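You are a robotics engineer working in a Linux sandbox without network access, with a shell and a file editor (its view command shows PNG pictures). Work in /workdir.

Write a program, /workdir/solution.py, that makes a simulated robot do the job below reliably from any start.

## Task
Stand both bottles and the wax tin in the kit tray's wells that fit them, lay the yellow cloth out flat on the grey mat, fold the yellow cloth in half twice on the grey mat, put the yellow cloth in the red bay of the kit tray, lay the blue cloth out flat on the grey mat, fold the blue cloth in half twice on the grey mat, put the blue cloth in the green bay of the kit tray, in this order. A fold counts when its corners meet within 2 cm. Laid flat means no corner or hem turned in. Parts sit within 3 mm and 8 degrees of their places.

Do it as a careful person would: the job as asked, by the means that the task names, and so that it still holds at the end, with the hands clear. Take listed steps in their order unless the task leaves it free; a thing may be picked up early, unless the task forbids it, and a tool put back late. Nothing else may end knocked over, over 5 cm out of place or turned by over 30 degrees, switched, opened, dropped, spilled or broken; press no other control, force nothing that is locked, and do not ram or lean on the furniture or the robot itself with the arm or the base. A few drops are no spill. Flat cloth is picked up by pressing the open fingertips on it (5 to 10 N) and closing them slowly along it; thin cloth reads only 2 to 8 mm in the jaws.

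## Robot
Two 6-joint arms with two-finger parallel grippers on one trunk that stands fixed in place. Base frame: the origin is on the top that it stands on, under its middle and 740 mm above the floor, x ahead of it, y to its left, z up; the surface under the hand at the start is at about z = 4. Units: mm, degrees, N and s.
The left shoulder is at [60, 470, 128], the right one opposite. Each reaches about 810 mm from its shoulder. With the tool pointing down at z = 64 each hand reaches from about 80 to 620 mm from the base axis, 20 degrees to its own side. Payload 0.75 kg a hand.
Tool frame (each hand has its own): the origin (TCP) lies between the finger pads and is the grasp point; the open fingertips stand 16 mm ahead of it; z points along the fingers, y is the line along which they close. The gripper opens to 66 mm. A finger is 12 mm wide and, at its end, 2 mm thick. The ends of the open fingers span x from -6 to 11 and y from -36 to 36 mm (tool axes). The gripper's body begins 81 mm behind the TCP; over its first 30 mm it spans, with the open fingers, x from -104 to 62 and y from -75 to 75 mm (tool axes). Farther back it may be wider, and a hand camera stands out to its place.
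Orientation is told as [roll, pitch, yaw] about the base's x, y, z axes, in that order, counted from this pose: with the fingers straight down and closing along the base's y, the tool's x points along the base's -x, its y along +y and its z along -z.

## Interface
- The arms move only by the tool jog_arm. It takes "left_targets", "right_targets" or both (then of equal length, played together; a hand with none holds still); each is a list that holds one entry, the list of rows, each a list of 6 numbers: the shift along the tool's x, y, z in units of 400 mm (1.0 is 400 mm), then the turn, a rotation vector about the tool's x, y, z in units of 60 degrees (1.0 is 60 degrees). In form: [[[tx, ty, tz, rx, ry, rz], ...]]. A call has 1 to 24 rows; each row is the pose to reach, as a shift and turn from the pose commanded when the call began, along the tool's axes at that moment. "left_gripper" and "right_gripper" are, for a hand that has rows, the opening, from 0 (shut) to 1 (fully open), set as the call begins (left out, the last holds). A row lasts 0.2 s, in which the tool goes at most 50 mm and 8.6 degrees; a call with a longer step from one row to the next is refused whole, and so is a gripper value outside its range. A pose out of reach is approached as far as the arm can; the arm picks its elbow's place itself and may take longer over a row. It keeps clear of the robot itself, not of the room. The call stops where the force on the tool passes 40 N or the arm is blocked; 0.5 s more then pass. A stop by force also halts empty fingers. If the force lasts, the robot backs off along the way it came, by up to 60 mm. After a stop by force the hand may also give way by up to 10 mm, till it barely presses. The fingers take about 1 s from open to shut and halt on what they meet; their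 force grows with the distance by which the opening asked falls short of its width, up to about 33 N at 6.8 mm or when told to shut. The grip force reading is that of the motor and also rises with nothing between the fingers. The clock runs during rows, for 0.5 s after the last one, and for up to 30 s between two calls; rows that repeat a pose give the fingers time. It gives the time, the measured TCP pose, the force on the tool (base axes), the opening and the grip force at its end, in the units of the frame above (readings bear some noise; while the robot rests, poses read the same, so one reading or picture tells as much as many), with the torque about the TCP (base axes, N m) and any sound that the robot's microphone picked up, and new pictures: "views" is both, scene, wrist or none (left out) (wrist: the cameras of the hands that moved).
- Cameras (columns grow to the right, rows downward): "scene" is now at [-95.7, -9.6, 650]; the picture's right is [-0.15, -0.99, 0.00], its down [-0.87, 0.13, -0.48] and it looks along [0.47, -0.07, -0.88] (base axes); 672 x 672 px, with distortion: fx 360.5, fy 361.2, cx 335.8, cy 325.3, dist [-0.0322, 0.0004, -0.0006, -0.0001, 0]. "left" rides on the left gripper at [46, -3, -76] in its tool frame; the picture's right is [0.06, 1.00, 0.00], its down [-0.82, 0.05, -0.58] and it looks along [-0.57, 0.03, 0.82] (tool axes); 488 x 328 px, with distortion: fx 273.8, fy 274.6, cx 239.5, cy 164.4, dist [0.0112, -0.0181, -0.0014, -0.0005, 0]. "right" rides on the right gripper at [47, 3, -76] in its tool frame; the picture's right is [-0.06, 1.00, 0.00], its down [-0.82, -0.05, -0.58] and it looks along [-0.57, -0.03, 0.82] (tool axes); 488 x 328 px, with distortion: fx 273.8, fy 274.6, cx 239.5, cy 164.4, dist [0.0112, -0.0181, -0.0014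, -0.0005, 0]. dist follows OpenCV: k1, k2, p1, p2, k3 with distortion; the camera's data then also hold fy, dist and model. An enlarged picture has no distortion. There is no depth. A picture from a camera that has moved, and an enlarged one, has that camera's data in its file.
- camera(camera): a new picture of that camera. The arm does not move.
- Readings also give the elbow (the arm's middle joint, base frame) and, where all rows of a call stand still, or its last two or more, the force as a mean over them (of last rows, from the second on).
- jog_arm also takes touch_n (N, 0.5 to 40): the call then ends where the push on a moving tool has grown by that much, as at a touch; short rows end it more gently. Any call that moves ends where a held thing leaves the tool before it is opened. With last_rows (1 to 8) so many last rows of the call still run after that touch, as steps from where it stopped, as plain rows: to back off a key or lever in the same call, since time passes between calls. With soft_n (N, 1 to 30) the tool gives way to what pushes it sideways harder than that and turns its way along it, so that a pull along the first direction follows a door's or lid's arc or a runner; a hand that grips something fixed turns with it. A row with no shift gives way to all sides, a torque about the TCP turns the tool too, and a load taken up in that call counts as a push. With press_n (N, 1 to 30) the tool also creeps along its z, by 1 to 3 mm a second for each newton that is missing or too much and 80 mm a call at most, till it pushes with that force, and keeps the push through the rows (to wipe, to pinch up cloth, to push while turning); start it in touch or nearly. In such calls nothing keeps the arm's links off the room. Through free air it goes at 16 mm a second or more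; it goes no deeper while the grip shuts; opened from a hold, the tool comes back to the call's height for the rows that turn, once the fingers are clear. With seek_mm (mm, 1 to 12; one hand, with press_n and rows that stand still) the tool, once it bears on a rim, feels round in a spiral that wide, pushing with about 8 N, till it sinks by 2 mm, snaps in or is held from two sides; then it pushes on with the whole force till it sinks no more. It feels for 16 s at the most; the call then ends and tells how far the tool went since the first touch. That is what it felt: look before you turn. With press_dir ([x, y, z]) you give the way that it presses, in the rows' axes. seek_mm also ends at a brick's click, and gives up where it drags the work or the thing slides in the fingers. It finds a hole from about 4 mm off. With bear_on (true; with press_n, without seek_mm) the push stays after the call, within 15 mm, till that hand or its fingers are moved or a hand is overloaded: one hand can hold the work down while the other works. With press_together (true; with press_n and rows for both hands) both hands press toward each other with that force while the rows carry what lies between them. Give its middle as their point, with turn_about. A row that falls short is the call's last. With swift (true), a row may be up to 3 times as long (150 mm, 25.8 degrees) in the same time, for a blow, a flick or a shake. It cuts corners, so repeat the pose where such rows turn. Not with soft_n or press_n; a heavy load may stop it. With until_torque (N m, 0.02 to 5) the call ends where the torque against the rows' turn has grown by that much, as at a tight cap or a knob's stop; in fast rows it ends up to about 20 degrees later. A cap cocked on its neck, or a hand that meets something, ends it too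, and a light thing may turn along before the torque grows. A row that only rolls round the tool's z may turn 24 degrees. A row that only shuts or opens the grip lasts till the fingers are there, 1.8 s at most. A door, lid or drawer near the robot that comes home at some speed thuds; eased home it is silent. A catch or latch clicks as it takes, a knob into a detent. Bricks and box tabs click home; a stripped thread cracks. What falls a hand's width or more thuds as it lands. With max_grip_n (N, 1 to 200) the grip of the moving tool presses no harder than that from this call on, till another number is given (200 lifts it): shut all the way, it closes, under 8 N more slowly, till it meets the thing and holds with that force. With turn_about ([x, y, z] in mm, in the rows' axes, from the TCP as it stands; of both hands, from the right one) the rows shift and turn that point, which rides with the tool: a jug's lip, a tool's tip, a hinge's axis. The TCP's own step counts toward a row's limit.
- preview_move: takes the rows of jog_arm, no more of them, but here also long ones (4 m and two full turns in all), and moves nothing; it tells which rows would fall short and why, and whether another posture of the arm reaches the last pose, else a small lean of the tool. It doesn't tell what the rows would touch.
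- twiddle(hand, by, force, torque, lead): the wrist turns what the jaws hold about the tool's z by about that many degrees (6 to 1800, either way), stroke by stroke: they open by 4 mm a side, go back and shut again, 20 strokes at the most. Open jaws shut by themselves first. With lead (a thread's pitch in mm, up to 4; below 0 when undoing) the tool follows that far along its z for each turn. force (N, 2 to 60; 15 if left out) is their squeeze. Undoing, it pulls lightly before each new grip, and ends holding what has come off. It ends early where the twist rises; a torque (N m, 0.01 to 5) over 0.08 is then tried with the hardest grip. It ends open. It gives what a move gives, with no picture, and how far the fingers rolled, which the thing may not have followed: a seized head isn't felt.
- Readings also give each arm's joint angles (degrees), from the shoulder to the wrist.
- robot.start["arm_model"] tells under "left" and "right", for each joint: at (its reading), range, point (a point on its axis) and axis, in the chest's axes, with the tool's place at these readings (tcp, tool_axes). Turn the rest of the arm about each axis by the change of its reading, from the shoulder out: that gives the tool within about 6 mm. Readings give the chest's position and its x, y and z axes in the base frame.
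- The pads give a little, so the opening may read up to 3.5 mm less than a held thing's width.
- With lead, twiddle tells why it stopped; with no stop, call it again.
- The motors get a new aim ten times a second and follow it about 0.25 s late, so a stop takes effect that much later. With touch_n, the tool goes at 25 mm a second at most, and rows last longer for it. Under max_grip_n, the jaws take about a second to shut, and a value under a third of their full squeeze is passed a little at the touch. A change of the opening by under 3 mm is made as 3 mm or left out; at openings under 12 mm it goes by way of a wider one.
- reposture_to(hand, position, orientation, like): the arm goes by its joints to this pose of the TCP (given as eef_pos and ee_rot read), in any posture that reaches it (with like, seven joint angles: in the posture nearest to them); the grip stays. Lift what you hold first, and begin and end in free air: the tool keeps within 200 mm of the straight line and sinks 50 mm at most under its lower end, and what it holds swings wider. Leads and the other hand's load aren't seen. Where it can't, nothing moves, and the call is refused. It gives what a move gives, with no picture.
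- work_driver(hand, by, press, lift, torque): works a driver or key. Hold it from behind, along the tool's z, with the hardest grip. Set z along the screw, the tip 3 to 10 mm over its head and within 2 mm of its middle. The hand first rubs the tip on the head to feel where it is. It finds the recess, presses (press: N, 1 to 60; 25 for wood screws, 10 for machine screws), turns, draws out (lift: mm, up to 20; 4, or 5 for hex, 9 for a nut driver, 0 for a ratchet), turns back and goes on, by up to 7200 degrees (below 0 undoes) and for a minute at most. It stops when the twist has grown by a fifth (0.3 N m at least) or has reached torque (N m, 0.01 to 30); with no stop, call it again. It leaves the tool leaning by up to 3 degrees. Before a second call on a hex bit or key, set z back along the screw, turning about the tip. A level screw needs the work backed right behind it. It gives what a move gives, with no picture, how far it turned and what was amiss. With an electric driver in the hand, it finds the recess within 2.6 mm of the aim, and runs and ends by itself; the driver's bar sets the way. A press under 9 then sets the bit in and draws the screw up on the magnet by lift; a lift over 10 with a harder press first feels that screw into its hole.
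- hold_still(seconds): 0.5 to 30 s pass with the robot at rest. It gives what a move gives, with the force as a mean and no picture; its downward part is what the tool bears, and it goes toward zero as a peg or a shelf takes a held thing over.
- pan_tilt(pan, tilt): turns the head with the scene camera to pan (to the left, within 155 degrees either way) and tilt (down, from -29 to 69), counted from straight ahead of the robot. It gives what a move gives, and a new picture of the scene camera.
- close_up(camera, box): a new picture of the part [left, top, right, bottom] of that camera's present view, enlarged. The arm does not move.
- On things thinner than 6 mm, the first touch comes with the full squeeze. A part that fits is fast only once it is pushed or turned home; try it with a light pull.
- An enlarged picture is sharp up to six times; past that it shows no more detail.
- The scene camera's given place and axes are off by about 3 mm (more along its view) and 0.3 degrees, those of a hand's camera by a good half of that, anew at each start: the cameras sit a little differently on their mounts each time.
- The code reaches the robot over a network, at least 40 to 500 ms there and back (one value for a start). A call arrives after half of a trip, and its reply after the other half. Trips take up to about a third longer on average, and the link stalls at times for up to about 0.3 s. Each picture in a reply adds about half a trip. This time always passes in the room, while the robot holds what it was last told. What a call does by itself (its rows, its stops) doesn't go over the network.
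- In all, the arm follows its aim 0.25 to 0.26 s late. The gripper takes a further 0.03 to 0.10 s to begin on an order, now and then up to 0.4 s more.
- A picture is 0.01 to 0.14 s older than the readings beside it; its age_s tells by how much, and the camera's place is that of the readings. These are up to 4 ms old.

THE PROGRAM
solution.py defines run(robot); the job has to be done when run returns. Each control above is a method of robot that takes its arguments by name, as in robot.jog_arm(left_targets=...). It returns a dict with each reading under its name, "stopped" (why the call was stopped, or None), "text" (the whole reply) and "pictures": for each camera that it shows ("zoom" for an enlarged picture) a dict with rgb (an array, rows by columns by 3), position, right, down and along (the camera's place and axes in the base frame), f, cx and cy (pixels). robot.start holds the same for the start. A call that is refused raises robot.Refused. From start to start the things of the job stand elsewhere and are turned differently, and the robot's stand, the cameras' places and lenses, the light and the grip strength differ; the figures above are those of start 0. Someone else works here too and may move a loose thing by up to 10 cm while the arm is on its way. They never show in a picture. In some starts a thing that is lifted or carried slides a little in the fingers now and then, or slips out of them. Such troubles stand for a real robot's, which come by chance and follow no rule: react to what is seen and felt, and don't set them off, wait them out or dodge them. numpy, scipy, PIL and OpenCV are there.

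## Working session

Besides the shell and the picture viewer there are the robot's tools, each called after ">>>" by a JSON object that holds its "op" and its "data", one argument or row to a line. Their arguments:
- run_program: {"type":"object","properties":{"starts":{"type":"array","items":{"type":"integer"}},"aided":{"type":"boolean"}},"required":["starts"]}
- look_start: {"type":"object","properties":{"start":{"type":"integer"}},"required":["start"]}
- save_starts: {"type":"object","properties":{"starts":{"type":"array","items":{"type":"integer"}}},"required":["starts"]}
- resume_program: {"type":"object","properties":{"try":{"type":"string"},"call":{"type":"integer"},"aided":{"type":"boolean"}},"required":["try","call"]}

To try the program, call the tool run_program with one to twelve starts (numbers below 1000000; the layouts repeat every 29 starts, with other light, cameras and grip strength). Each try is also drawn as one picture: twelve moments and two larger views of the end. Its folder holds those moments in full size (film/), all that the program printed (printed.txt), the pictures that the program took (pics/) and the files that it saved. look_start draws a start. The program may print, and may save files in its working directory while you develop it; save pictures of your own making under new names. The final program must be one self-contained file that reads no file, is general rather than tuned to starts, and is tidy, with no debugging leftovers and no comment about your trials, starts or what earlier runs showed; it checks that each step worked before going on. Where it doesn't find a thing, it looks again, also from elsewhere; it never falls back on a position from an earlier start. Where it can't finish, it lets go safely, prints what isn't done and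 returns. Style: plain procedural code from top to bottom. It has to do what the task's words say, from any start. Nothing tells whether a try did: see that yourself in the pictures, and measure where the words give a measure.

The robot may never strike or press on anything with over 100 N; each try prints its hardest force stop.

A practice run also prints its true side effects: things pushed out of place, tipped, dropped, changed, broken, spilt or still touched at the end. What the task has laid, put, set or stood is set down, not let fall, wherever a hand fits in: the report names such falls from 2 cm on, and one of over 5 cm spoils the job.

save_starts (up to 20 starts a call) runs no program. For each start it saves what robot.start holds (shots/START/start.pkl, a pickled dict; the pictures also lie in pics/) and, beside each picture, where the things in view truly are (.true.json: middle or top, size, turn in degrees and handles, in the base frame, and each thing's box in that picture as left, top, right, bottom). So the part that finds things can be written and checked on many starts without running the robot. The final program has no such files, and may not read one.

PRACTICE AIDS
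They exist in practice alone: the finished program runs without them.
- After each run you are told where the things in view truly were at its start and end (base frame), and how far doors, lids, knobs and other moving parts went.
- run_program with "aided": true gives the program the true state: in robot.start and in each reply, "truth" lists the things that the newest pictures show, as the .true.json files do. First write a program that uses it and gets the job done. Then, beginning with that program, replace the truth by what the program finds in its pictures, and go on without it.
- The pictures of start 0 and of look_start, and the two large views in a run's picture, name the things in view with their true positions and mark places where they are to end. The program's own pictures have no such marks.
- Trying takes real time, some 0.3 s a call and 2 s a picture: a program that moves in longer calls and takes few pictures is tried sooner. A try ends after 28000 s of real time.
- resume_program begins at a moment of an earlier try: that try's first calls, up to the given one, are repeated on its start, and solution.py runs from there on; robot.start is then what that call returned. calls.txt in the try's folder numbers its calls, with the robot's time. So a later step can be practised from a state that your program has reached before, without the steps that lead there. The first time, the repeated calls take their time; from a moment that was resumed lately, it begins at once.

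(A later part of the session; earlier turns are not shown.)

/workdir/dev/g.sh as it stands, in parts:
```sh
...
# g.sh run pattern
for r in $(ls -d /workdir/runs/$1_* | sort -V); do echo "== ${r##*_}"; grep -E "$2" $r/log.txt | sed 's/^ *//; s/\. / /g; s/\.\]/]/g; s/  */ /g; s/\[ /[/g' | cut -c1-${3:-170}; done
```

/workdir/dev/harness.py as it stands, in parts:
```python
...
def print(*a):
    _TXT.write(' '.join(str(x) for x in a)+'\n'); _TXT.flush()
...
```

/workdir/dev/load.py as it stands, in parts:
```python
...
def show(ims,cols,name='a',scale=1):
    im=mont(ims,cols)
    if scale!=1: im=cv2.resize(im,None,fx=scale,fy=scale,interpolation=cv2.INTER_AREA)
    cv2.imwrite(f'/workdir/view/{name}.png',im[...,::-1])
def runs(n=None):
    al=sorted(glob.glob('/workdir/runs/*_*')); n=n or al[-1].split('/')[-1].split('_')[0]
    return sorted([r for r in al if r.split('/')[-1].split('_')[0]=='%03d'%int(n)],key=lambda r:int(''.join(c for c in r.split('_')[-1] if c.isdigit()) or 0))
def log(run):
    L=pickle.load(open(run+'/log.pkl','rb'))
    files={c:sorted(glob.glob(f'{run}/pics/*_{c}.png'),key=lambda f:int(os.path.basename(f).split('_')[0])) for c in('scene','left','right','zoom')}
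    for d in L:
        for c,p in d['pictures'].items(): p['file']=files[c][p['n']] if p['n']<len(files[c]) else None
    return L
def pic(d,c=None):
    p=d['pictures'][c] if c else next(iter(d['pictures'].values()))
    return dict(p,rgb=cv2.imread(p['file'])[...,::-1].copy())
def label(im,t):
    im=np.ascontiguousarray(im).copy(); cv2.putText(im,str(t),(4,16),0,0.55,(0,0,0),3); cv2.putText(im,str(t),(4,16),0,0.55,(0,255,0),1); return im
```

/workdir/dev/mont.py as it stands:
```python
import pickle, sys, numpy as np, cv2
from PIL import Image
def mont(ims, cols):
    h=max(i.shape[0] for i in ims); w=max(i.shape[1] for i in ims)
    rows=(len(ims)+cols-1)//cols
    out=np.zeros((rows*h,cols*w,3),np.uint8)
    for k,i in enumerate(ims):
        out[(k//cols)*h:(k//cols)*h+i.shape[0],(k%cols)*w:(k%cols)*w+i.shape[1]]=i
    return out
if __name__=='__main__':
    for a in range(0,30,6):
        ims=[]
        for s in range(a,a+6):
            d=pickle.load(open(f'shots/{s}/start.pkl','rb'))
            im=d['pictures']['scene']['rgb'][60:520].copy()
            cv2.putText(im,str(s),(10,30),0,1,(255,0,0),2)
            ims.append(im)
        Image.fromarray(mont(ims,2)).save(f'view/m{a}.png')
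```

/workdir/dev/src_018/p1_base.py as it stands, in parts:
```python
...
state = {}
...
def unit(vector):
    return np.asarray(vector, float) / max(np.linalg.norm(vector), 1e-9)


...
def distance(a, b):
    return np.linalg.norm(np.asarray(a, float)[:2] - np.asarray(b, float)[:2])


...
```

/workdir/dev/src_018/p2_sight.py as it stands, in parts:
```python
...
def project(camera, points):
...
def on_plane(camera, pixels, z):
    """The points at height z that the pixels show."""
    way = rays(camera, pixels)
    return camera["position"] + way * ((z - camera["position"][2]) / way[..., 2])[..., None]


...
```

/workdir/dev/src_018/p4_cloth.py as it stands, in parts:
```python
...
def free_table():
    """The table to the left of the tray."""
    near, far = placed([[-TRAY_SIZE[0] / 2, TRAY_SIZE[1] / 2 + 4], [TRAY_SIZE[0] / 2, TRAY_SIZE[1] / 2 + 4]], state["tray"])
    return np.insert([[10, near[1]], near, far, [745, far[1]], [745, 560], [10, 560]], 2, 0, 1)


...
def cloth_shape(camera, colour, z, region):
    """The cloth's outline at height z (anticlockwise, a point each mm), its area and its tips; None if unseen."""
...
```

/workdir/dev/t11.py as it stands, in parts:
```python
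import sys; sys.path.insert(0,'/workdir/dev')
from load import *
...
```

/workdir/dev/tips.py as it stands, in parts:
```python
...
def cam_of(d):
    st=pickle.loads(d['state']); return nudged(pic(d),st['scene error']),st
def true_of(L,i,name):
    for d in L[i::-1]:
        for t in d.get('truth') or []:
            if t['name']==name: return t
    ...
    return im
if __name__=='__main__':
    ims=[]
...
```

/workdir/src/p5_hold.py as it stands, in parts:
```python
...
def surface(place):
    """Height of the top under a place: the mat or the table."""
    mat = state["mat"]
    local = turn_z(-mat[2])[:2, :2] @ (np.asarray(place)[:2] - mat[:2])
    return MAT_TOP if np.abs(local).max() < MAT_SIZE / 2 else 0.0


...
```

>>> {"op": "run_program", "data": {
  "starts": [0,1,2,3,4,5,6,7,8,9,10,11],
  "aided": true
}}

```text
start 0: the program ran to its end; ended at 1028 s after 543 calls; force stops 0; side effects: none; picture: runs/019_start0/film.png
truly, at the start (base frame, mm): white polish bottle middle [347.0, -538.0, 55.0], turned 105.0 degrees; lemon oil bottle middle [552.0, -510.0, 43.0], turned 119.0 degrees; wax tin middle [234.0, -532.0, 17.0], turned -158.0 degrees; yellow cloth middle [217.0, 231.0, 16.0], its own corners [[189.0, 257.0, 2.0], [171.0, 189.0, 36.0], [260.0, 122.0, 7.0], [281.0, 345.0, 5.0]], 40% lying open; grey mat top [345.0, -10.0, 4.0], turned -90.0 degrees; red bay of the kit tray top [267.0, -297.0, 5.0], turned -90.0 degrees; blue cloth middle [496.0, 291.0, 15.0], its own corners [[422.0, 325.0, 1.0], [485.0, 272.0, 1.0], [597.0, 255.0, 1.0], [527.0, 289.0, 33.0]], 23% lying open; green bay of the kit tray top [444.0, -297.0, 5.0], turned -90.0 degrees; kit tray middle [355.0, -330.0, 12.0], turned -90.0 degrees
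truly, at the end (base frame, mm): white polish bottle middle [347.0, -538.0, 55.0], turned 105.0 degrees; lemon oil bottle middle [552.0, -510.0, 43.0], turned 119.0 degrees; wax tin middle [234.0, -532.0, 17.0], turned -158.0 degrees; yellow cloth middle [354.0, -33.0, 6.0], its own corners [[235.0, 90.0, 18.0], [248.0, -139.0, 19.0], [468.0, -158.0, 20.0], [447.0, 79.0, 6.0]], 90% lying open; grey mat top [345.0, -10.0, 4.0], turned -90.0 degrees; red bay of the kit tray top [267.0, -297.0, 5.0], turned -90.0 degrees; blue cloth middle [496.0, 291.0, 15.0], its own corners [[422.0, 325.0, 1.0], [485.0, 272.0, 1.0], [597.0, 255.0, 1.0], [527.0, 289.0, 33.0]], 23% lying open; green bay of the kit tray top [444.0, -297.0, 5.0], turned -90.0 degrees; kit tray middle [355.0, -330.0, 12.0], turned -90.0 degrees

start 1: the program ran to its end; ended at 1019 s after 601 calls; force stops 0; side effects: none; picture: runs/019_start1/film.png
truly, at the start (base frame, mm): white polish bottle middle [180.0, -535.0, 55.0], turned 179.0 degrees; lemon oil bottle middle [386.0, -569.0, 43.0], turned -100.0 degrees; wax tin middle [266.0, -517.0, 17.0], turned 173.0 degrees; yellow cloth middle [287.0, 342.0, 17.0], its own corners [[278.0, 355.0, 1.0], [223.0, 269.0, 18.0], [318.0, 224.0, 1.0], [360.0, 449.0, 5.0]], 41% lying open; grey mat top [395.0, -10.0, 4.0], turned -90.0 degrees; red bay of the kit tray top [317.0, -297.0, 5.0], turned -90.0 degrees; blue cloth middle [554.0, 245.0, 14.0], its own corners [[470.0, 299.0, 1.0], [526.0, 255.0, 1.0], [649.0, 195.0, 1.0], [645.0, 319.0, 1.0]], 30% lying open; green bay of the kit tray top [494.0, -297.0, 5.0], turned -90.0 degrees; kit tray middle [405.0, -330.0, 12.0], turned -90.0 degrees
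truly, at the end (base frame, mm): white polish bottle middle [180.0, -535.0, 55.0], turned 179.0 degrees; lemon oil bottle middle [386.0, -569.0, 43.0], turned -100.0 degrees; wax tin middle [266.0, -517.0, 17.0], turned 173.0 degrees; yellow cloth middle [287.0, 342.0, 17.0], its own corners [[278.0, 355.0, 1.0], [223.0, 269.0, 18.0], [318.0, 224.0, 1.0], [360.0, 449.0, 5.0]], 41% lying open; grey mat top [395.0, -10.0, 4.0], turned -90.0 degrees; red bay of the kit tray top [317.0, -297.0, 5.0], turned -90.0 degrees; blue cloth middle [348.0, -22.0, 6.0], its own corners [[217.0, 88.0, 10.0], [262.0, -141.0, 26.0], [480.0, -135.0, 5.0], [447.0, 95.0, 18.0]], 93% lying open; green bay of the kit tray top [494.0, -297.0, 5.0], turned -90.0 degrees; kit tray middle [405.0, -330.0, 12.0], turned -90.0 degrees

start 2: the program ran to its end; ended at 1024 s after 519 calls; force stops 0; side effects: none; picture: runs/019_start2/film.png
truly, at the start (base frame, mm): white polish bottle middle [421.0, -581.0, 55.0], turned -85.0 degrees; lemon oil bottle middle [308.0, -534.0, 43.0], turned -30.0 degrees; wax tin middle [533.0, -538.0, 17.0], turned -53.0 degrees; yellow cloth middle [279.0, 255.0, 16.0], its own corners [[252.0, 277.0, 1.0], [199.0, 187.0, 2.0], [284.0, 133.0, 27.0], [386.0, 299.0, 4.0]], 40% lying open; grey mat top [395.0, -10.0, 4.0], turned -90.0 degrees; red bay of the kit tray top [316.0, -297.0, 5.0], turned -90.0 degrees; blue cloth middle [582.0, 227.0, 14.0], its own corners [[503.0, 284.0, 1.0], [554.0, 233.0, 1.0], [691.0, 173.0, 1.0], [640.0, 319.0, 1.0]], 32% lying open; green bay of the kit tray top [493.0, -297.0, 5.0], turned -90.0 degrees; kit tray middle [405.0, -330.0, 12.0], turned -90.0 degrees
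truly, at the end (base frame, mm): white polish bottle middle [421.0, -581.0, 55.0], turned -85.0 degrees; lemon oil bottle middle [308.0, -534.0, 43.0], turned -30.0 degrees; wax tin middle [533.0, -538.0, 17.0], turned -53.0 degrees; yellow cloth middle [356.0, -18.0, 5.0], its own corners [[221.0, 102.0, 3.0], [243.0, -144.0, 17.0], [482.0, -136.0, 5.0], [463.0, 100.0, 5.0]], 98% lying open; grey mat top [395.0, -10.0, 4.0], turned -90.0 degrees; red bay of the kit tray top [316.0, -297.0, 5.0], turned -90.0 degrees; blue cloth middle [582.0, 227.0, 14.0], its own corners [[503.0, 284.0, 1.0], [554.0, 233.0, 1.0], [691.0, 173.0, 1.0], [640.0, 319.0, 1.0]], 32% lying open; green bay of the kit tray top [493.0, -297.0, 5.0], turned -90.0 degrees; kit tray middle [405.0, -330.0, 12.0], turned -90.0 degrees

start 3: the program ran to its end; ended at 1016 s after 573 calls; force stops 0; side effects: none; picture: runs/019_start3/film.png
truly, at the start (base frame, mm): white polish bottle middle [267.0, -634.0, 55.0], turned 23.0 degrees; lemon oil bottle middle [460.0, -589.0, 43.0], turned 18.0 degrees; wax tin middle [583.0, -597.0, 17.0], turned -161.0 degrees; yellow cloth middle [246.0, 256.0, 15.0], its own corners [[248.0, 259.0, 1.0], [169.0, 234.0, 30.0], [237.0, 137.0, 1.0], [350.0, 284.0, 2.0]], 39% lying open; grey mat top [395.0, -60.0, 4.0], turned -90.0 degrees; red bay of the kit tray top [316.0, -347.0, 5.0], turned -90.0 degrees; blue cloth middle [548.0, 212.0, 15.0], its own corners [[459.0, 218.0, 1.0], [532.0, 197.0, 1.0], [639.0, 176.0, 1.0], [615.0, 298.0, 1.0]], 29% lying open; green bay of the kit tray top [493.0, -347.0, 5.0], turned -90.0 degrees; kit tray middle [405.0, -380.0, 12.0], turned -90.0 degrees
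truly, at the end (base frame, mm): white polish bottle middle [267.0, -634.0, 55.0], turned 23.0 degrees; lemon oil bottle middle [460.0, -589.0, 43.0], turned 18.0 degrees; wax tin middle [583.0, -597.0, 17.0], turned -161.0 degrees; yellow cloth middle [246.0, 256.0, 15.0], its own corners [[248.0, 259.0, 1.0], [170.0, 234.0, 30.0], [235.0, 137.0, 1.0], [350.0, 284.0, 2.0]], 38% lying open; grey mat top [395.0, -60.0, 4.0], turned -90.0 degrees; red bay of the kit tray top [316.0, -347.0, 5.0], turned -90.0 degrees; blue cloth middle [360.0, -35.0, 7.0], its own corners [[469.0, -161.0, 5.0], [257.0, -135.0, 16.0], [257.0, 92.0, 13.0], [465.0, 66.0, 20.0]], 89% lying open; green bay of the kit tray top [493.0, -347.0, 5.0], turned -90.0 degrees; kit tray middle [405.0, -380.0, 12.0], turned -90.0 degrees

start 4: the program ran to its end; ended at 1002 s after 576 calls; force stops 0; side effects: none; picture: runs/019_start4/film.png
truly, at the start (base frame, mm): white polish bottle middle [380.0, -519.0, 55.0], turned 83.0 degrees; lemon oil bottle middle [202.0, -551.0, 43.0], turned 93.0 degrees; wax tin middle [645.0, -528.0, 17.0], turned -30.0 degrees; yellow cloth middle [286.0, 326.0, 14.0], its own corners [[270.0, 340.0, 1.0], [186.0, 272.0, 2.0], [279.0, 204.0, 1.0], [377.0, 380.0, 1.0]], 43% lying open; grey mat top [395.0, -10.0, 4.0], turned -90.0 degrees; red bay of the kit tray top [316.0, -297.0, 5.0], turned -90.0 degrees; blue cloth middle [549.0, 260.0, 17.0], its own corners [[480.0, 307.0, 1.0], [532.0, 247.0, 1.0], [611.0, 166.0, 1.0], [550.0, 234.0, 42.0]], 25% lying open; green bay of the kit tray top [493.0, -297.0, 5.0], turned -90.0 degrees; kit tray middle [405.0, -330.0, 12.0], turned -90.0 degrees
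truly, at the end (base frame, mm): white polish bottle middle [380.0, -519.0, 55.0], turned 83.0 degrees; lemon oil bottle middle [202.0, -551.0, 43.0], turned 93.0 degrees; wax tin middle [645.0, -528.0, 17.0], turned -30.0 degrees; yellow cloth middle [389.0, -38.0, 6.0], its own corners [[507.0, -165.0, 6.0], [477.0, 44.0, 5.0], [278.0, 97.0, 5.0], [271.0, -144.0, 5.0]], 93% lying open; grey mat top [395.0, -10.0, 4.0], turned -90.0 degrees; red bay of the kit tray top [316.0, -297.0, 5.0], turned -90.0 degrees; blue cloth middle [549.0, 260.0, 17.0], its own corners [[480.0, 307.0, 1.0], [532.0, 247.0, 1.0], [611.0, 166.0, 1.0], [550.0, 234.0, 42.0]], 25% lying open; green bay of the kit tray top [493.0, -297.0, 5.0], turned -90.0 degrees; kit tray middle [405.0, -330.0, 12.0], turned -90.0 degrees

start 5: the program ran to its end; ended at 1001 s after 598 calls; force stops 0; side effects: none; picture: runs/019_start5/film.png
truly, at the start (base frame, mm): white polish bottle middle [129.0, -585.0, 55.0], turned -157.0 degrees; lemon oil bottle middle [321.0, -529.0, 43.0], turned -172.0 degrees; wax tin middle [471.0, -537.0, 17.0], turned 169.0 degrees; yellow cloth middle [137.0, 248.0, 16.0], its own corners [[136.0, 261.0, 1.0], [64.0, 190.0, 21.0], [114.0, 141.0, 6.0], [254.0, 308.0, 2.0]], 40% lying open; grey mat top [295.0, -10.0, 4.0], turned -90.0 degrees; red bay of the kit tray top [216.0, -297.0, 5.0], turned -90.0 degrees; blue cloth middle [465.0, 251.0, 14.0], its own corners [[390.0, 305.0, 1.0], [450.0, 246.0, 1.0], [547.0, 201.0, 1.0], [549.0, 335.0, 1.0]], 31% lying open; green bay of the kit tray top [393.0, -297.0, 5.0], turned -90.0 degrees
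truly, at the end (base frame, mm): white polish bottle middle [129.0, -585.0, 55.0], turned -157.0 degrees; lemon oil bottle middle [321.0, -529.0, 43.0], turned -172.0 degrees; wax tin middle [471.0, -537.0, 17.0], turned 169.0 degrees; yellow cloth middle [137.0, 248.0, 16.0], its own corners [[136.0, 261.0, 1.0], [64.0, 190.0, 21.0], [114.0, 141.0, 6.0], [254.0, 308.0, 2.0]], 40% lying open; grey mat top [295.0, -10.0, 4.0], turned -90.0 degrees; red bay of the kit tray top [216.0, -297.0, 5.0], turned -90.0 degrees; blue cloth middle [272.0, -17.0, 6.0], its own corners [[138.0, 101.0, 12.0], [188.0, -124.0, 10.0], [397.0, -136.0, 5.0], [372.0, 94.0, 5.0]], 93% lying open; green bay of the kit tray top [393.0, -297.0, 5.0], turned -90.0 degrees; kit tray middle [305.0, -330.0, 12.0], turned -90.0 degrees

start 6: the program ran to its end; ended at 1030 s after 558 calls; force stops 0; side effects: none; picture: runs/019_start6/film.png
truly, at the start (base frame, mm): white polish bottle middle [371.0, -511.0, 55.0], turned -114.0 degrees; lemon oil bottle middle [472.0, -568.0, 43.0], turned 166.0 degrees; wax tin middle [204.0, -515.0, 17.0], turned -61.0 degrees; yellow cloth middle [264.0, 292.0, 15.0], its own corners [[224.0, 283.0, 1.0], [223.0, 194.0, 2.0], [325.0, 186.0, 8.0], [317.0, 374.0, 1.0]], 42% lying open; grey mat top [395.0, -10.0, 4.0], turned -90.0 degrees; red bay of the kit tray top [316.0, -297.0, 5.0], turned -90.0 degrees; blue cloth middle [568.0, 302.0, 15.0], its own corners [[482.0, 286.0, 1.0], [562.0, 287.0, 1.0], [677.0, 333.0, 1.0], [564.0, 417.0, 1.0]], 32% lying open; green bay of the kit tray top [493.0, -297.0, 5.0], turned -90.0 degrees; kit tray middle [405.0, -330.0, 12.0], turned -90.0 degrees
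truly, at the end (base frame, mm): white polish bottle middle [371.0, -511.0, 55.0], turned -114.0 degrees; lemon oil bottle middle [472.0, -568.0, 43.0], turned 166.0 degrees; wax tin middle [204.0, -515.0, 17.0], turned -61.0 degrees; yellow cloth middle [445.0, 19.0, 10.0], its own corners [[484.0, -148.0, 6.0], [355.0, 20.0, 10.0], [486.0, 193.0, 1.0], [380.0, 20.0, 12.0]], 41% lying open; grey mat top [395.0, -10.0, 4.0], turned -90.0 degrees; red bay of the kit tray top [316.0, -297.0, 5.0], turned -90.0 degrees; blue cloth middle [568.0, 302.0, 15.0], its own corners [[482.0, 286.0, 1.0], [562.0, 287.0, 1.0], [677.0, 333.0, 1.0], [564.0, 417.0, 1.0]], 32% lying open; green bay of the kit tray top [493.0, -297.0, 5.0], turned -90.0 degrees; kit tray middle [405.0, -330.0, 12.0], turned -90.0 degrees

start 7: the program ran to its end; ended at 1030 s after 542 calls; force stops 0; side effects: none; picture: runs/019_start7/film.png
truly, at the start (base frame, mm): white polish bottle middle [375.0, -566.0, 55.0], turned -136.0 degrees; lemon oil bottle middle [516.0, -588.0, 43.0], turned 52.0 degrees; wax tin middle [211.0, -581.0, 17.0], turned 179.0 degrees; yellow cloth middle [177.0, 240.0, 17.0], its own corners [[174.0, 234.0, 1.0], [105.0, 203.0, 21.0], [241.0, 139.0, 1.0], [244.0, 333.0, 1.0]], 37% lying open; grey mat top [345.0, -60.0, 4.0], turned -90.0 degrees; red bay of the kit tray top [266.0, -347.0, 5.0], turned -90.0 degrees; blue cloth middle [478.0, 209.0, 13.0], its own corners [[403.0, 249.0, 3.0], [473.0, 192.0, 0.0], [562.0, 168.0, 1.0], [550.0, 290.0, 14.0]], 26% lying open; green bay of the kit tray top [443.0, -347.0, 5.0], turned -90.0 degrees; kit tray middle [355.0, -380.0, 12.0], turned -90.0 degrees
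truly, at the end (base frame, mm): white polish bottle middle [375.0, -566.0, 55.0], turned -136.0 degrees; lemon oil bottle middle [516.0, -588.0, 43.0], turned 52.0 degrees; wax tin middle [211.0, -581.0, 17.0], turned 179.0 degrees; yellow cloth middle [177.0, 240.0, 17.0], its own corners [[174.0, 234.0, 1.0], [105.0, 203.0, 21.0], [240.0, 139.0, 1.0], [244.0, 333.0, 1.0]], 37% lying open; grey mat top [345.0, -60.0, 4.0], turned -90.0 degrees; red bay of the kit tray top [266.0, -347.0, 5.0], turned -90.0 degrees; blue cloth middle [282.0, -21.0, 9.0], its own corners [[227.0, -151.0, 5.0], [391.0, -66.0, 5.0], [327.0, 138.0, 1.0], [261.0, 38.0, 10.0]], 66% lying open; green bay of the kit tray top [443.0, -347.0, 5.0], turned -90.0 degrees; kit tray middle [355.0, -380.0, 12.0], turned -90.0 degrees

start 8: the program ran to its end; ended at 1025 s after 594 calls; force stops 0; side effects: none; picture: runs/019_start8/film.png
truly, at the start (base frame, mm): white polish bottle middle [208.0, -515.0, 55.0], turned -150.0 degrees; lemon oil bottle middle [462.0, -502.0, 43.0], turned -141.0 degrees; wax tin middle [396.0, -630.0, 17.0], turned 77.0 degrees; yellow cloth middle [284.0, 319.0, 15.0], its own corners [[275.0, 334.0, 1.0], [227.0, 229.0, 1.0], [318.0, 206.0, 1.0], [369.0, 426.0, 5.0]], 43% lying open; grey mat top [395.0, -10.0, 4.0], turned -90.0 degrees; red bay of the kit tray top [316.0, -297.0, 5.0], turned -90.0 degrees; blue cloth middle [571.0, 243.0, 14.0], its own corners [[478.0, 259.0, 1.0], [556.0, 231.0, 1.0], [678.0, 226.0, 1.0], [621.0, 344.0, 1.0]], 31% lying open; green bay of the kit tray top [493.0, -297.0, 5.0], turned -90.0 degrees; kit tray middle [405.0, -330.0, 12.0], turned -90.0 degrees
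truly, at the end (base frame, mm): white polish bottle middle [208.0, -515.0, 55.0], turned -150.0 degrees; lemon oil bottle middle [462.0, -502.0, 43.0], turned -141.0 degrees; wax tin middle [396.0, -630.0, 17.0], turned 77.0 degrees; yellow cloth middle [366.0, -32.0, 6.0], its own corners [[236.0, -143.0, 18.0], [472.0, -154.0, 12.0], [501.0, 84.0, 5.0], [255.0, 94.0, 14.0]], 97% lying open; grey mat top [395.0, -10.0, 4.0], turned -90.0 degrees; red bay of the kit tray top [316.0, -297.0, 5.0], turned -90.0 degrees; blue cloth middle [571.0, 243.0, 14.0], its own corners [[478.0, 259.0, 1.0], [556.0, 231.0, 1.0], [678.0, 226.0, 1.0], [621.0, 344.0, 1.0]], 31% lying open; green bay of the kit tray top [493.0, -297.0, 5.0], turned -90.0 degrees; kit tray middle [405.0, -330.0, 12.0], turned -90.0 degrees

start 9: the program ran to its end; ended at 1031 s after 571 calls; force stops 0; side effects: none; picture: runs/019_start9/film.png
truly, at the start (base frame, mm): white polish bottle middle [350.0, -628.0, 55.0], turned 91.0 degrees; lemon oil bottle middle [600.0, -546.0, 43.0], turned -76.0 degrees; wax tin middle [421.0, -558.0, 17.0], turned -155.0 degrees; yellow cloth middle [252.0, 242.0, 14.0], its own corners [[230.0, 255.0, 1.0], [182.0, 176.0, 1.0], [240.0, 119.0, 5.0], [378.0, 304.0, 4.0]], 46% lying open; grey mat top [395.0, -10.0, 4.0], turned -90.0 degrees; red bay of the kit tray top [316.0, -297.0, 5.0], turned -90.0 degrees; blue cloth middle [501.0, 276.0, 13.0], its own corners [[417.0, 321.0, 1.0], [476.0, 266.0, 1.0], [604.0, 231.0, 1.0], [532.0, 268.0, 13.0]], 27% lying open; green bay of the kit tray top [493.0, -297.0, 5.0], turned -90.0 degrees
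truly, at the end (base frame, mm): white polish bottle middle [350.0, -628.0, 55.0], turned 91.0 degrees; lemon oil bottle middle [600.0, -546.0, 43.0], turned -76.0 degrees; wax tin middle [421.0, -558.0, 17.0], turned -155.0 degrees; yellow cloth middle [470.0, 115.0, 14.0], its own corners [[337.0, 123.0, 8.0], [440.0, 135.0, 16.0], [461.0, 65.0, 11.0], [409.0, 155.0, 5.0]], 24% lying open; grey mat top [395.0, -10.0, 4.0], turned -90.0 degrees; red bay of the kit tray top [316.0, -297.0, 5.0], turned -90.0 degrees; blue cloth middle [435.0, 12.0, 12.0], its own corners [[290.0, -52.0, 13.0], [502.0, -130.0, 5.0], [431.0, 47.0, 5.0], [397.0, 157.0, 17.0]], 74% lying open; green bay of the kit tray top [493.0, -297.0, 5.0], turned -90.0 degrees; kit tray middle [405.0, -330.0, 12.0], turned -90.0 degrees

start 10: the program ran to its end; ended at 1036 s after 613 calls; force stops 0; side effects: none; picture: runs/019_start10/film.png
truly, at the start (base frame, mm): white polish bottle middle [352.0, -521.0, 55.0], turned 57.0 degrees; lemon oil bottle middle [366.0, -592.0, 43.0], turned 113.0 degrees; wax tin middle [572.0, -540.0, 17.0], turned -10.0 degrees; yellow cloth middle [265.0, 297.0, 19.0], its own corners [[269.0, 308.0, 1.0], [197.0, 236.0, 1.0], [241.0, 198.0, 1.0], [374.0, 306.0, 3.0]], 33% lying open; grey mat top [395.0, -10.0, 4.0], turned -90.0 degrees; red bay of the kit tray top [316.0, -297.0, 5.0], turned -90.0 degrees; blue cloth middle [519.0, 340.0, 16.0], its own corners [[428.0, 351.0, 1.0], [500.0, 332.0, 1.0], [613.0, 303.0, 1.0], [548.0, 346.0, 26.0]], 25% lying open; green bay of the kit tray top [493.0, -297.0, 5.0], turned -90.0 degrees; kit tray middle [405.0, -330.0, 12.0], turned -90.0 degrees
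truly, at the end (base frame, mm): white polish bottle middle [352.0, -521.0, 55.0], turned 57.0 degrees; lemon oil bottle middle [366.0, -592.0, 43.0], turned 113.0 degrees; wax tin middle [572.0, -540.0, 17.0], turned -10.0 degrees; yellow cloth middle [364.0, -26.0, 6.0], its own corners [[234.0, -139.0, 5.0], [258.0, 84.0, 5.0], [491.0, 98.0, 5.0], [465.0, -129.0, 11.0]], 96% lying open; grey mat top [395.0, -10.0, 4.0], turned -90.0 degrees; red bay of the kit tray top [316.0, -297.0, 5.0], turned -90.0 degrees; blue cloth middle [519.0, 340.0, 16.0], its own corners [[428.0, 351.0, 1.0], [500.0, 332.0, 1.0], [613.0, 303.0, 1.0], [548.0, 346.0, 26.0]], 25% lying open; green bay of the kit tray top [493.0, -297.0, 5.0], turned -90.0 degrees; kit tray middle [405.0, -330.0, 12.0], turned -90.0 degrees

start 11: the program ran to its end; ended at 1024 s after 594 calls; force stops 0; side effects: none; picture: runs/019_start11/film.png
truly, at the start (base frame, mm): white polish bottle middle [486.0, -515.0, 55.0], turned 177.0 degrees; lemon oil bottle middle [530.0, -587.0, 43.0], turned -125.0 degrees; wax tin middle [355.0, -547.0, 17.0], turned -103.0 degrees; yellow cloth middle [278.0, 325.0, 15.0], its own corners [[269.0, 328.0, 1.0], [242.0, 234.0, 1.0], [299.0, 216.0, 1.0], [360.0, 433.0, 6.0]], 41% lying open; grey mat top [395.0, -10.0, 4.0], turned -90.0 degrees; red bay of the kit tray top [316.0, -297.0, 5.0], turned -90.0 degrees; blue cloth middle [565.0, 263.0, 14.0], its own corners [[470.0, 273.0, 1.0], [545.0, 260.0, 1.0], [678.0, 267.0, 1.0], [615.0, 357.0, 1.0]], 30% lying open; green bay of the kit tray top [493.0, -297.0, 5.0], turned -90.0 degrees; kit tray middle [405.0, -330.0, 12.0], turned -90.0 degrees
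truly, at the end (base frame, mm): white polish bottle middle [486.0, -515.0, 55.0], turned 177.0 degrees; lemon oil bottle middle [530.0, -587.0, 43.0], turned -125.0 degrees; wax tin middle [355.0, -547.0, 17.0], turned -103.0 degrees; yellow cloth middle [278.0, 325.0, 15.0], its own corners [[269.0, 328.0, 1.0], [242.0, 234.0, 1.0], [300.0, 216.0, 1.0], [360.0, 433.0, 6.0]], 41% lying open; grey mat top [395.0, -10.0, 4.0], turned -90.0 degrees; red bay of the kit tray top [316.0, -297.0, 5.0], turned -90.0 degrees; blue cloth middle [347.0, -27.0, 6.0], its own corners [[461.0, -156.0, 5.0], [465.0, 73.0, 11.0], [233.0, 109.0, 9.0], [223.0, -128.0, 14.0]], 96% lying open; green bay of the kit tray top [493.0, -297.0, 5.0], turned -90.0 degrees; kit tray middle [405.0, -330.0, 12.0], turned -90.0 degrees
```

```bash
cd /workdir; cat > dev/tr12.py <<'E'
import sys; sys.path.insert(0,'/workdir/dev')
from load import *
from numpy import float64,int64
def trials(n):
    T=[]
    for r in runs(n):
        for l in open(r+'/log.txt'):
            if 'TRIAL {' in l: T.append(dict(eval(l[l.index('{'):].replace('np.','')),run=r,start=int(r.split('start')[-1])))
    return T
def kind(s):
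    off,z,m=s
    return 'F' if off<7 and z<6 else 'C' if off<13 and z>=6 else 'f' if off<11 else 'H' if z>=9 else 'D'
if __name__=='__main__':
    T=trials(sys.argv[1]); print(len(T),[sum(t['start']==s for t in T) for s in range(12)])
    from collections import Counter
    for key in sorted({(t['pv'],t['r']) for t in T}):
        S=[t for t in T if (t['pv'],t['r'])==key]
        line=f"{key} n{len(S)} held{sum(t['up'][1]>-45 for t in S)} "
        for b in ('FfC','DH'):
            s=[t for t in S if kind(t['before']) in b and t['up'][1]>-45]
            line+=f" | {b}-> "+' '.join(f'{k}{v}' for k,v in sorted(Counter(kind(t['after']) for t in s).items())).ljust(20)
        print(line,'rag %.1f %.1f'%tuple(np.mean([t['rag'] for t in S],0)))
E
python3 dev/tr12.py 19
```

```text
522 [60, 50, 42, 40, 44, 58, 16, 28, 66, 14, 54, 50]
('A', 0) n22 held17  | FfC-> C10 D2 f1            | DH-> C1 D3                rag 12.3 9.0
('A', 1) n22 held11  | FfC-> C5 D1 H1 f2          | DH-> D2                   rag 12.7 14.5
('A', 2) n22 held13  | FfC-> C1 D3 F2 f1          | DH-> C3 D2 F1             rag 13.1 11.0
('A', 3) n22 held15  | FfC-> C7 F1 f2             | DH-> C3 D2                rag 13.1 12.1
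('A', 4) n22 held13  | FfC-> C3 D2 H2 f1          | DH-> C1 D3 H1             rag 11.0 11.5
('A', 6) n18 held11  | FfC-> C6 D1                | DH-> C1 D3                rag 10.9 13.1
('A', 7) n22 held10  | FfC-> C1 H3                | DH-> D2 H4                rag 14.2 12.2
('B', 0) n18 held3  | FfC-> C1 F1 f1             | DH->                      rag 11.8 10.3
('B', 3) n18 held7  | FfC-> C6                   | DH-> D1                   rag 14.9 15.0
('B', 4) n20 held9  | FfC-> C2 F1 H3             | DH-> H3                   rag 10.0 10.9
('B', 6) n22 held10  | FfC-> C3 F1                | DH-> C1 D3 H2             rag 12.1 11.8
('C', 2) n20 held19  | FfC-> C3 D2 H1 f3          | DH-> D6 F1 H3             rag 9.7 10.5
('C', 3) n20 held19  | FfC-> C7 D2 F1 H3          | DH-> C2 D4                rag 12.7 11.0
('C', 4) n18 held17  | FfC-> C4 D5 H2             | DH-> D4 H2                rag 12.3 13.4
('C', 5) n20 held20  | FfC-> C2 D1 H7 f2          | DH-> C1 D4 H3             rag 12.9 12.9
('C', 7) n22 held22  | FfC-> C6 D3 H3 f1          | DH-> C1 D6 H2             rag 13.2 13.7
('D', 1) n20 held19  | FfC-> C2 D3 F3 H1          | DH-> D8 H2                rag 14.3 15.8
('D', 2) n20 held20  | FfC-> C6 D1 F6 f1          | DH-> D5 H1                rag 10.7 9.9
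('D', 3) n22 held20  | FfC-> C4 D4 F1 f2          | DH-> D6 F1 H2             rag 13.8 15.2
('D', 4) n24 held24  | FfC-> C2 D2 F1 H3 f5       | DH-> D9 H2                rag 13.2 14.9
('D', 5) n24 held23  | FfC-> C2 F8 H1 f3          | DH-> D8 H1                rag 10.6 13.8
('E', 2) n18 held13  | FfC-> C4 F2                | DH-> C1 D5 H1             rag 11.2 17.1
('E', 3) n20 held19  | FfC-> C3 D7 F1             | DH-> D8                   rag 12.4 16.7
('E', 4) n24 held23  | FfC-> C3 D6 F2 H1 f2       | DH-> C1 D7 H1             rag 13.8 16.9
('E', 5) n22 held18  | FfC-> C9 D1 F2             | DH-> D6                   rag 11.2 15.1
```

```bash
cd /workdir; cat > dev/v12.py <<'E'
import sys; sys.path.insert(0,'/workdir/dev')
from tips import *
from tr12 import trials,kind
n,s,hand,far=sys.argv[1],int(sys.argv[2]),sys.argv[3],int(sys.argv[4])
T=[t for t in trials(n) if t['start']==s and t['hand']==hand and t['far']==far][:int(sys.argv[5])]
L=log(T[0]['run']); ims=[]
for t in T:
    w=pic(L[t['at']],hand)['rgb'][40:250,135:345]
    cam,st=cam_of(L[t['seen']]); state.update(st); c=np.array(true_of(L,t['seen'],t['colour']+' cloth')['own_corners'])[t['j']]+st['shift']
    u=project(cam,c); z=cv2.getRectSubPix(cam['rgb'],(210,210),tuple(map(float,u))); cv2.circle(z,(105,105),2,(255,0,255),-1)
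    ims+=[label(w,f"{t['pv']}{t['r']} {t['up']} {t['g']}"),label(z,f"j{t['j']} {[round(v) for v in t['after']]}")]
show(ims,6)
E
python3 dev/v12.py 19 0 left 0 15
```

```text
(no output)
```

View /workdir/view/a.png

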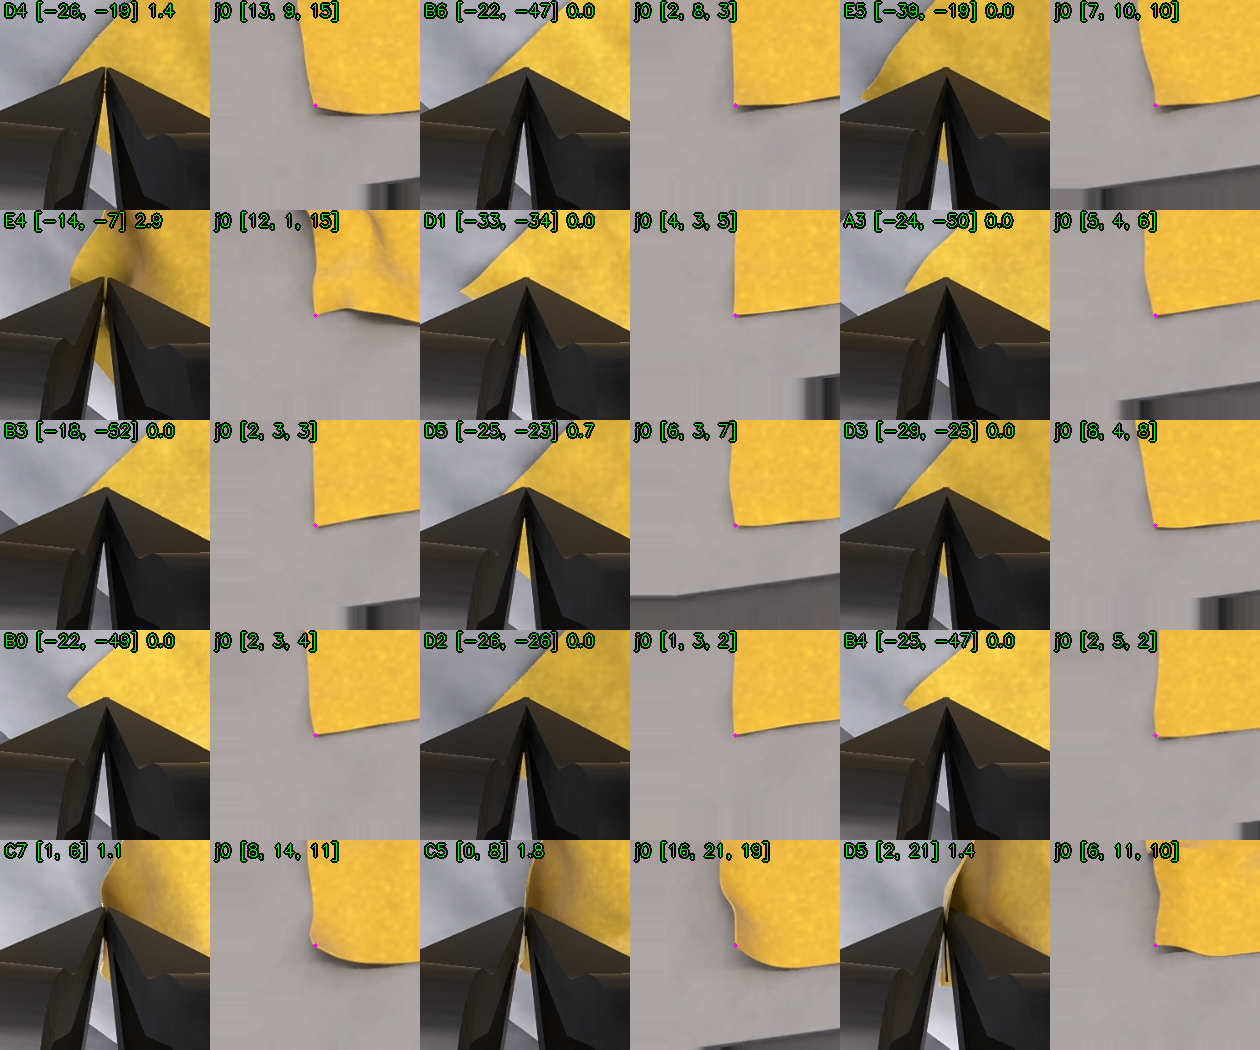

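```bash
cd /workdir; cat > dev/v12b.py <<'E'
import sys; sys.path.insert(0,'/workdir/dev')
from tips import *
from tr12 import trials,kind
n=sys.argv[1]; cond=eval('lambda t:'+sys.argv[2]); T=[t for t in trials(n) if cond(t)]; print(len(T))
T=T[::max(1,len(T)//int(sys.argv[3]))][:int(sys.argv[3])]
ims=[]; Ls={}
for t in T:
    L=Ls.setdefault(t['run'],None) or log(t['run']); Ls[t['run']]=L
    w=pic(L[t['at']],t['hand'])['rgb'][40:250,135:345]
    cam,st=cam_of(L[t['seen']]); state.update(st); c=np.array(true_of(L,t['seen'],t['colour']+' cloth')['own_corners'])[t['j']]+st['shift']
    u=project(cam,c); z=cv2.getRectSubPix(cam['rgb'],(210,210),tuple(map(float,u))); cv2.circle(z,(105,105),2,(255,0,255),-1)
    ims+=[label(w,f"{t['pv']}{t['r']} {t['up']} {t['g']}"),label(z,f"s{t['start']} j{t['j']} {[round(v) for v in t['after']]}")]
show(ims,6)
E
python3 dev/v12b.py 19 "kind(t['before']) in 'FfC' and kind(t['after'])=='D'" 15
```

```text
50
```

View /workdir/view/a.png

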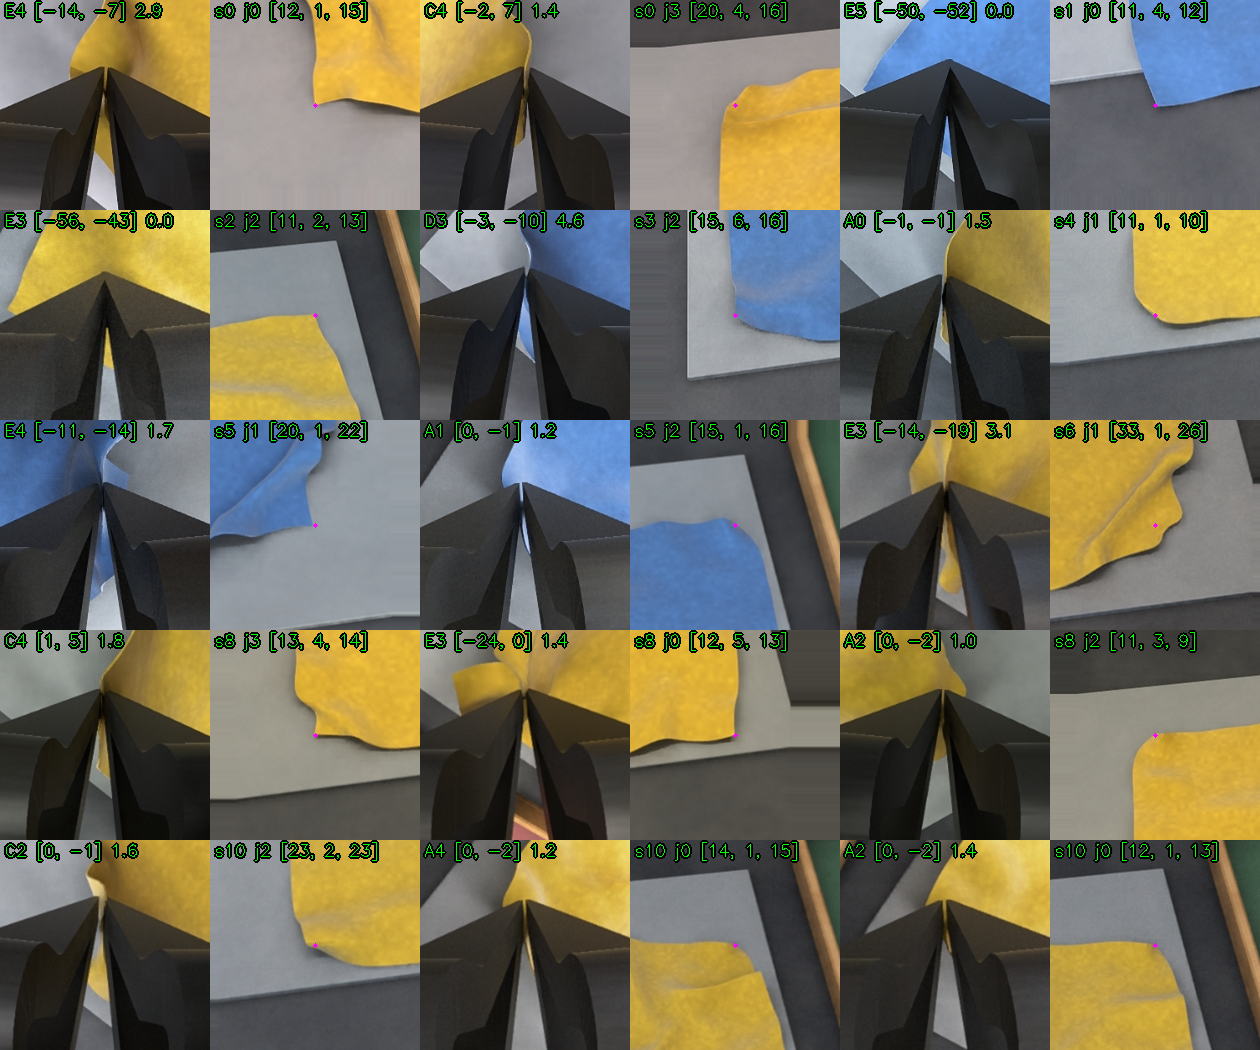

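```bash
cd /workdir; cat > dev/tr12b.py <<'E'
import sys; sys.path.insert(0,'/workdir/dev')
from tips import *
from tr12 import trials
from collections import Counter
def local(L,i,colour,j,cache={}):
    key=(id(L),i)
    if key not in cache:
        cam,st=cam_of(L[i]); state.update(st); cache[key]=(cam,st,cloth_shape(cam,colour,5.5,free_table()))
    cam,st,sh=cache[key]; state.update(st)
    c=np.array(true_of(L,i,colour+' cloth')['own_corners'])[j]+st['shift']; q=on_plane(cam,project(cam,c),5.5)[:2]
    o=sh['outline']; k=np.linalg.norm(o-q,axis=1).argmin(); n=len(o)
    ang=min(np.degrees(np.arccos(unit(o[(m+9)%n]-o[m%n])@unit(o[(m-9)%n]-o[m%n]))) for m in range(k-3,k+4))
    return round(ang),round(distance(o[k],q)),round(c[2]-surface(c))
def kind(s):
    a,d,z=s
    return ('S' if z<7 else 'c') if a<118 and d<5 else 'U' if z>=8 else 'D'
if __name__=='__main__':
    T=trials(sys.argv[1]); Ls={}
    for t in T:
        if t['run'] not in Ls: Ls[t['run']]=log(t['run'])
        L=Ls[t['run']]; prev=max(i for i in range(t['at']) if 'zoom' in L[i]['pictures'] and 'see_cloth' in L[i]['stack'])
        t['b']=local(L,prev,t['colour'],t['j']); t['a']=local(L,t['seen'],t['colour'],t['j'])
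    pickle.dump(T,open('/workdir/view/T.pkl','wb'))
    for key in sorted({(t['pv'],t['r']) for t in T}):
        S=[t for t in T if (t['pv'],t['r'])==key]
        line=f"{key} n{len(S)} held{sum(t['up'][1]>-45 for t in S)} "
        for b in ('Sc','U','D'):
            s=[t for t in S if kind(t['b']) in b and t['up'][1]>-45]
            line+=f" | {b}-> "+' '.join(f'{k}{v}' for k,v in sorted(Counter(kind(t['a']) for t in s).items())).ljust(14)
        print(line)
    print(np.histogram([t['a'][0] for t in T],np.arange(60,181,10)))
E
python3 dev/tr12b.py 19
```

```text
('A', 0) n22 held17  | Sc-> D1 S1 U3 c4    | U-> U2             | D-> D5 U1         
('A', 1) n22 held11  | Sc-> D1 S1 U1 c4    | U-> D1 U1          | D-> D1 U1         
('A', 2) n22 held13  | Sc-> D2 S2 U1 c1    | U-> U1             | D-> D5 S1         
('A', 3) n22 held15  | Sc-> D2 U1 c4       | U-> U3 c1          | D-> D3 U1         
('A', 4) n22 held13  | Sc-> D2 S2 c3       | U-> U1 c2          | D-> D3            
('A', 6) n18 held11  | Sc-> D2 U1 c4       | U-> U2             | D-> D2            
('A', 7) n22 held10  | Sc-> c4             | U-> U4             | D-> D2            
('B', 0) n18 held3  | Sc-> S2             | U-> U1             | D->               
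('B', 3) n18 held7  | Sc-> S1 U1 c2       | U-> U3             | D->               
('B', 4) n20 held9  | Sc-> U2 c3          | U-> U2             | D-> D1 U1         
('B', 6) n22 held10  | Sc-> D1 S2 c2       | U-> U3             | D-> D1 c1         
('C', 2) n20 held19  | Sc-> D2 S3 c5       | U-> U1             | D-> D4 S2 U1 c1   
('C', 3) n20 held19  | Sc-> D2 U1 c6       | U-> S1 U1          | D-> D7 c1         
('C', 4) n18 held17  | Sc-> D2 S1 U3 c3    | U-> U1 c1          | D-> D5 U1         
('C', 5) n20 held20  | Sc-> D1 S2 U2 c5    | U-> D1 U2 c1       | D-> D1 S1 U2 c2   
('C', 7) n22 held22  | Sc-> D2 U2 c7       | U-> S1 U2          | D-> D6 U2         
('D', 1) n20 held19  | Sc-> D2 S3          | U-> U2             | D-> D10 U2        
('D', 2) n20 held20  | Sc-> D2 S5 c4       | U-> S3             | D-> D5 S1         
('D', 3) n22 held20  | Sc-> D3 S2 c3       | U-> S1 U2          | D-> D6 S2 U1      
('D', 4) n24 held24  | Sc-> D2 S5 U1 c1    | U-> D1 U4 c2       | D-> D7 S1         
('D', 5) n24 held23  | Sc-> D1 S9          | U-> D3 U3 c1       | D-> D6            
('E', 2) n18 held13  | Sc-> S1 c2          | U-> D1 U2          | D-> D6 U1         
('E', 3) n20 held19  | Sc-> D4 S2 c2       | U-> S1             | D-> D9 U1         
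('E', 4) n24 held23  | Sc-> D1 S8 c2       | U-> c2             | D-> D7 S1 U1 c1   
('E', 5) n22 held18  | Sc-> S4 c7          | U-> D2 c1          | D-> D2 S1 U1      
(array([ 8, 15, 19, 46, 80, 80, 55, 38, 40, 48, 59, 31]), array([ 60,  70,  80,  90, 100, 110, 120, 130, 140, 150, 160, 170, 180]))
```

```bash
cd /workdir; cat > dev/v12c.py <<'E'
import sys; sys.path.insert(0,'/workdir/dev')
from tips import *
from tr12b import kind
cond=eval('lambda t:'+sys.argv[1]); T=[t for t in pickle.load(open('/workdir/view/T.pkl','rb')) if cond(t)]; print(len(T))
T=T[::max(1,len(T)//int(sys.argv[2]))][:int(sys.argv[2])]
ims=[]; Ls={}
for t in T:
    L=Ls.setdefault(t['run'],None) or log(t['run']); Ls[t['run']]=L
    prev=max(i for i in range(t['at']) if 'zoom' in L[i]['pictures'] and 'see_cloth' in L[i]['stack'])
    w=pic(L[t['at']],t['hand'])['rgb'][10:220,135:345]; Z=[]
    for i in (prev,t['seen']):
        cam,st=cam_of(L[i]); state.update(st); c=np.array(true_of(L,i,t['colour']+' cloth')['own_corners'])[t['j']]+st['shift']
        u=project(cam,c); z=cv2.resize(cv2.getRectSubPix(cam['rgb'],(140,140),tuple(map(float,u))),(210,210)); cv2.circle(z,(105,105),2,(255,0,255),-1); Z.append(z)
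    ims+=[label(Z[0],f"s{t['start']} j{t['j']} {t['b']}"),label(w,f"{t['pv']}{t['r']} {t['up']} {t['g']}"),label(Z[1],f"{t['a']}")]
show(ims,6)
E
python3 dev/v12c.py "kind(t['b'])=='D' and t['pv'] in 'DE' and t['up'][1]>-45" 10
```

```text
72
```

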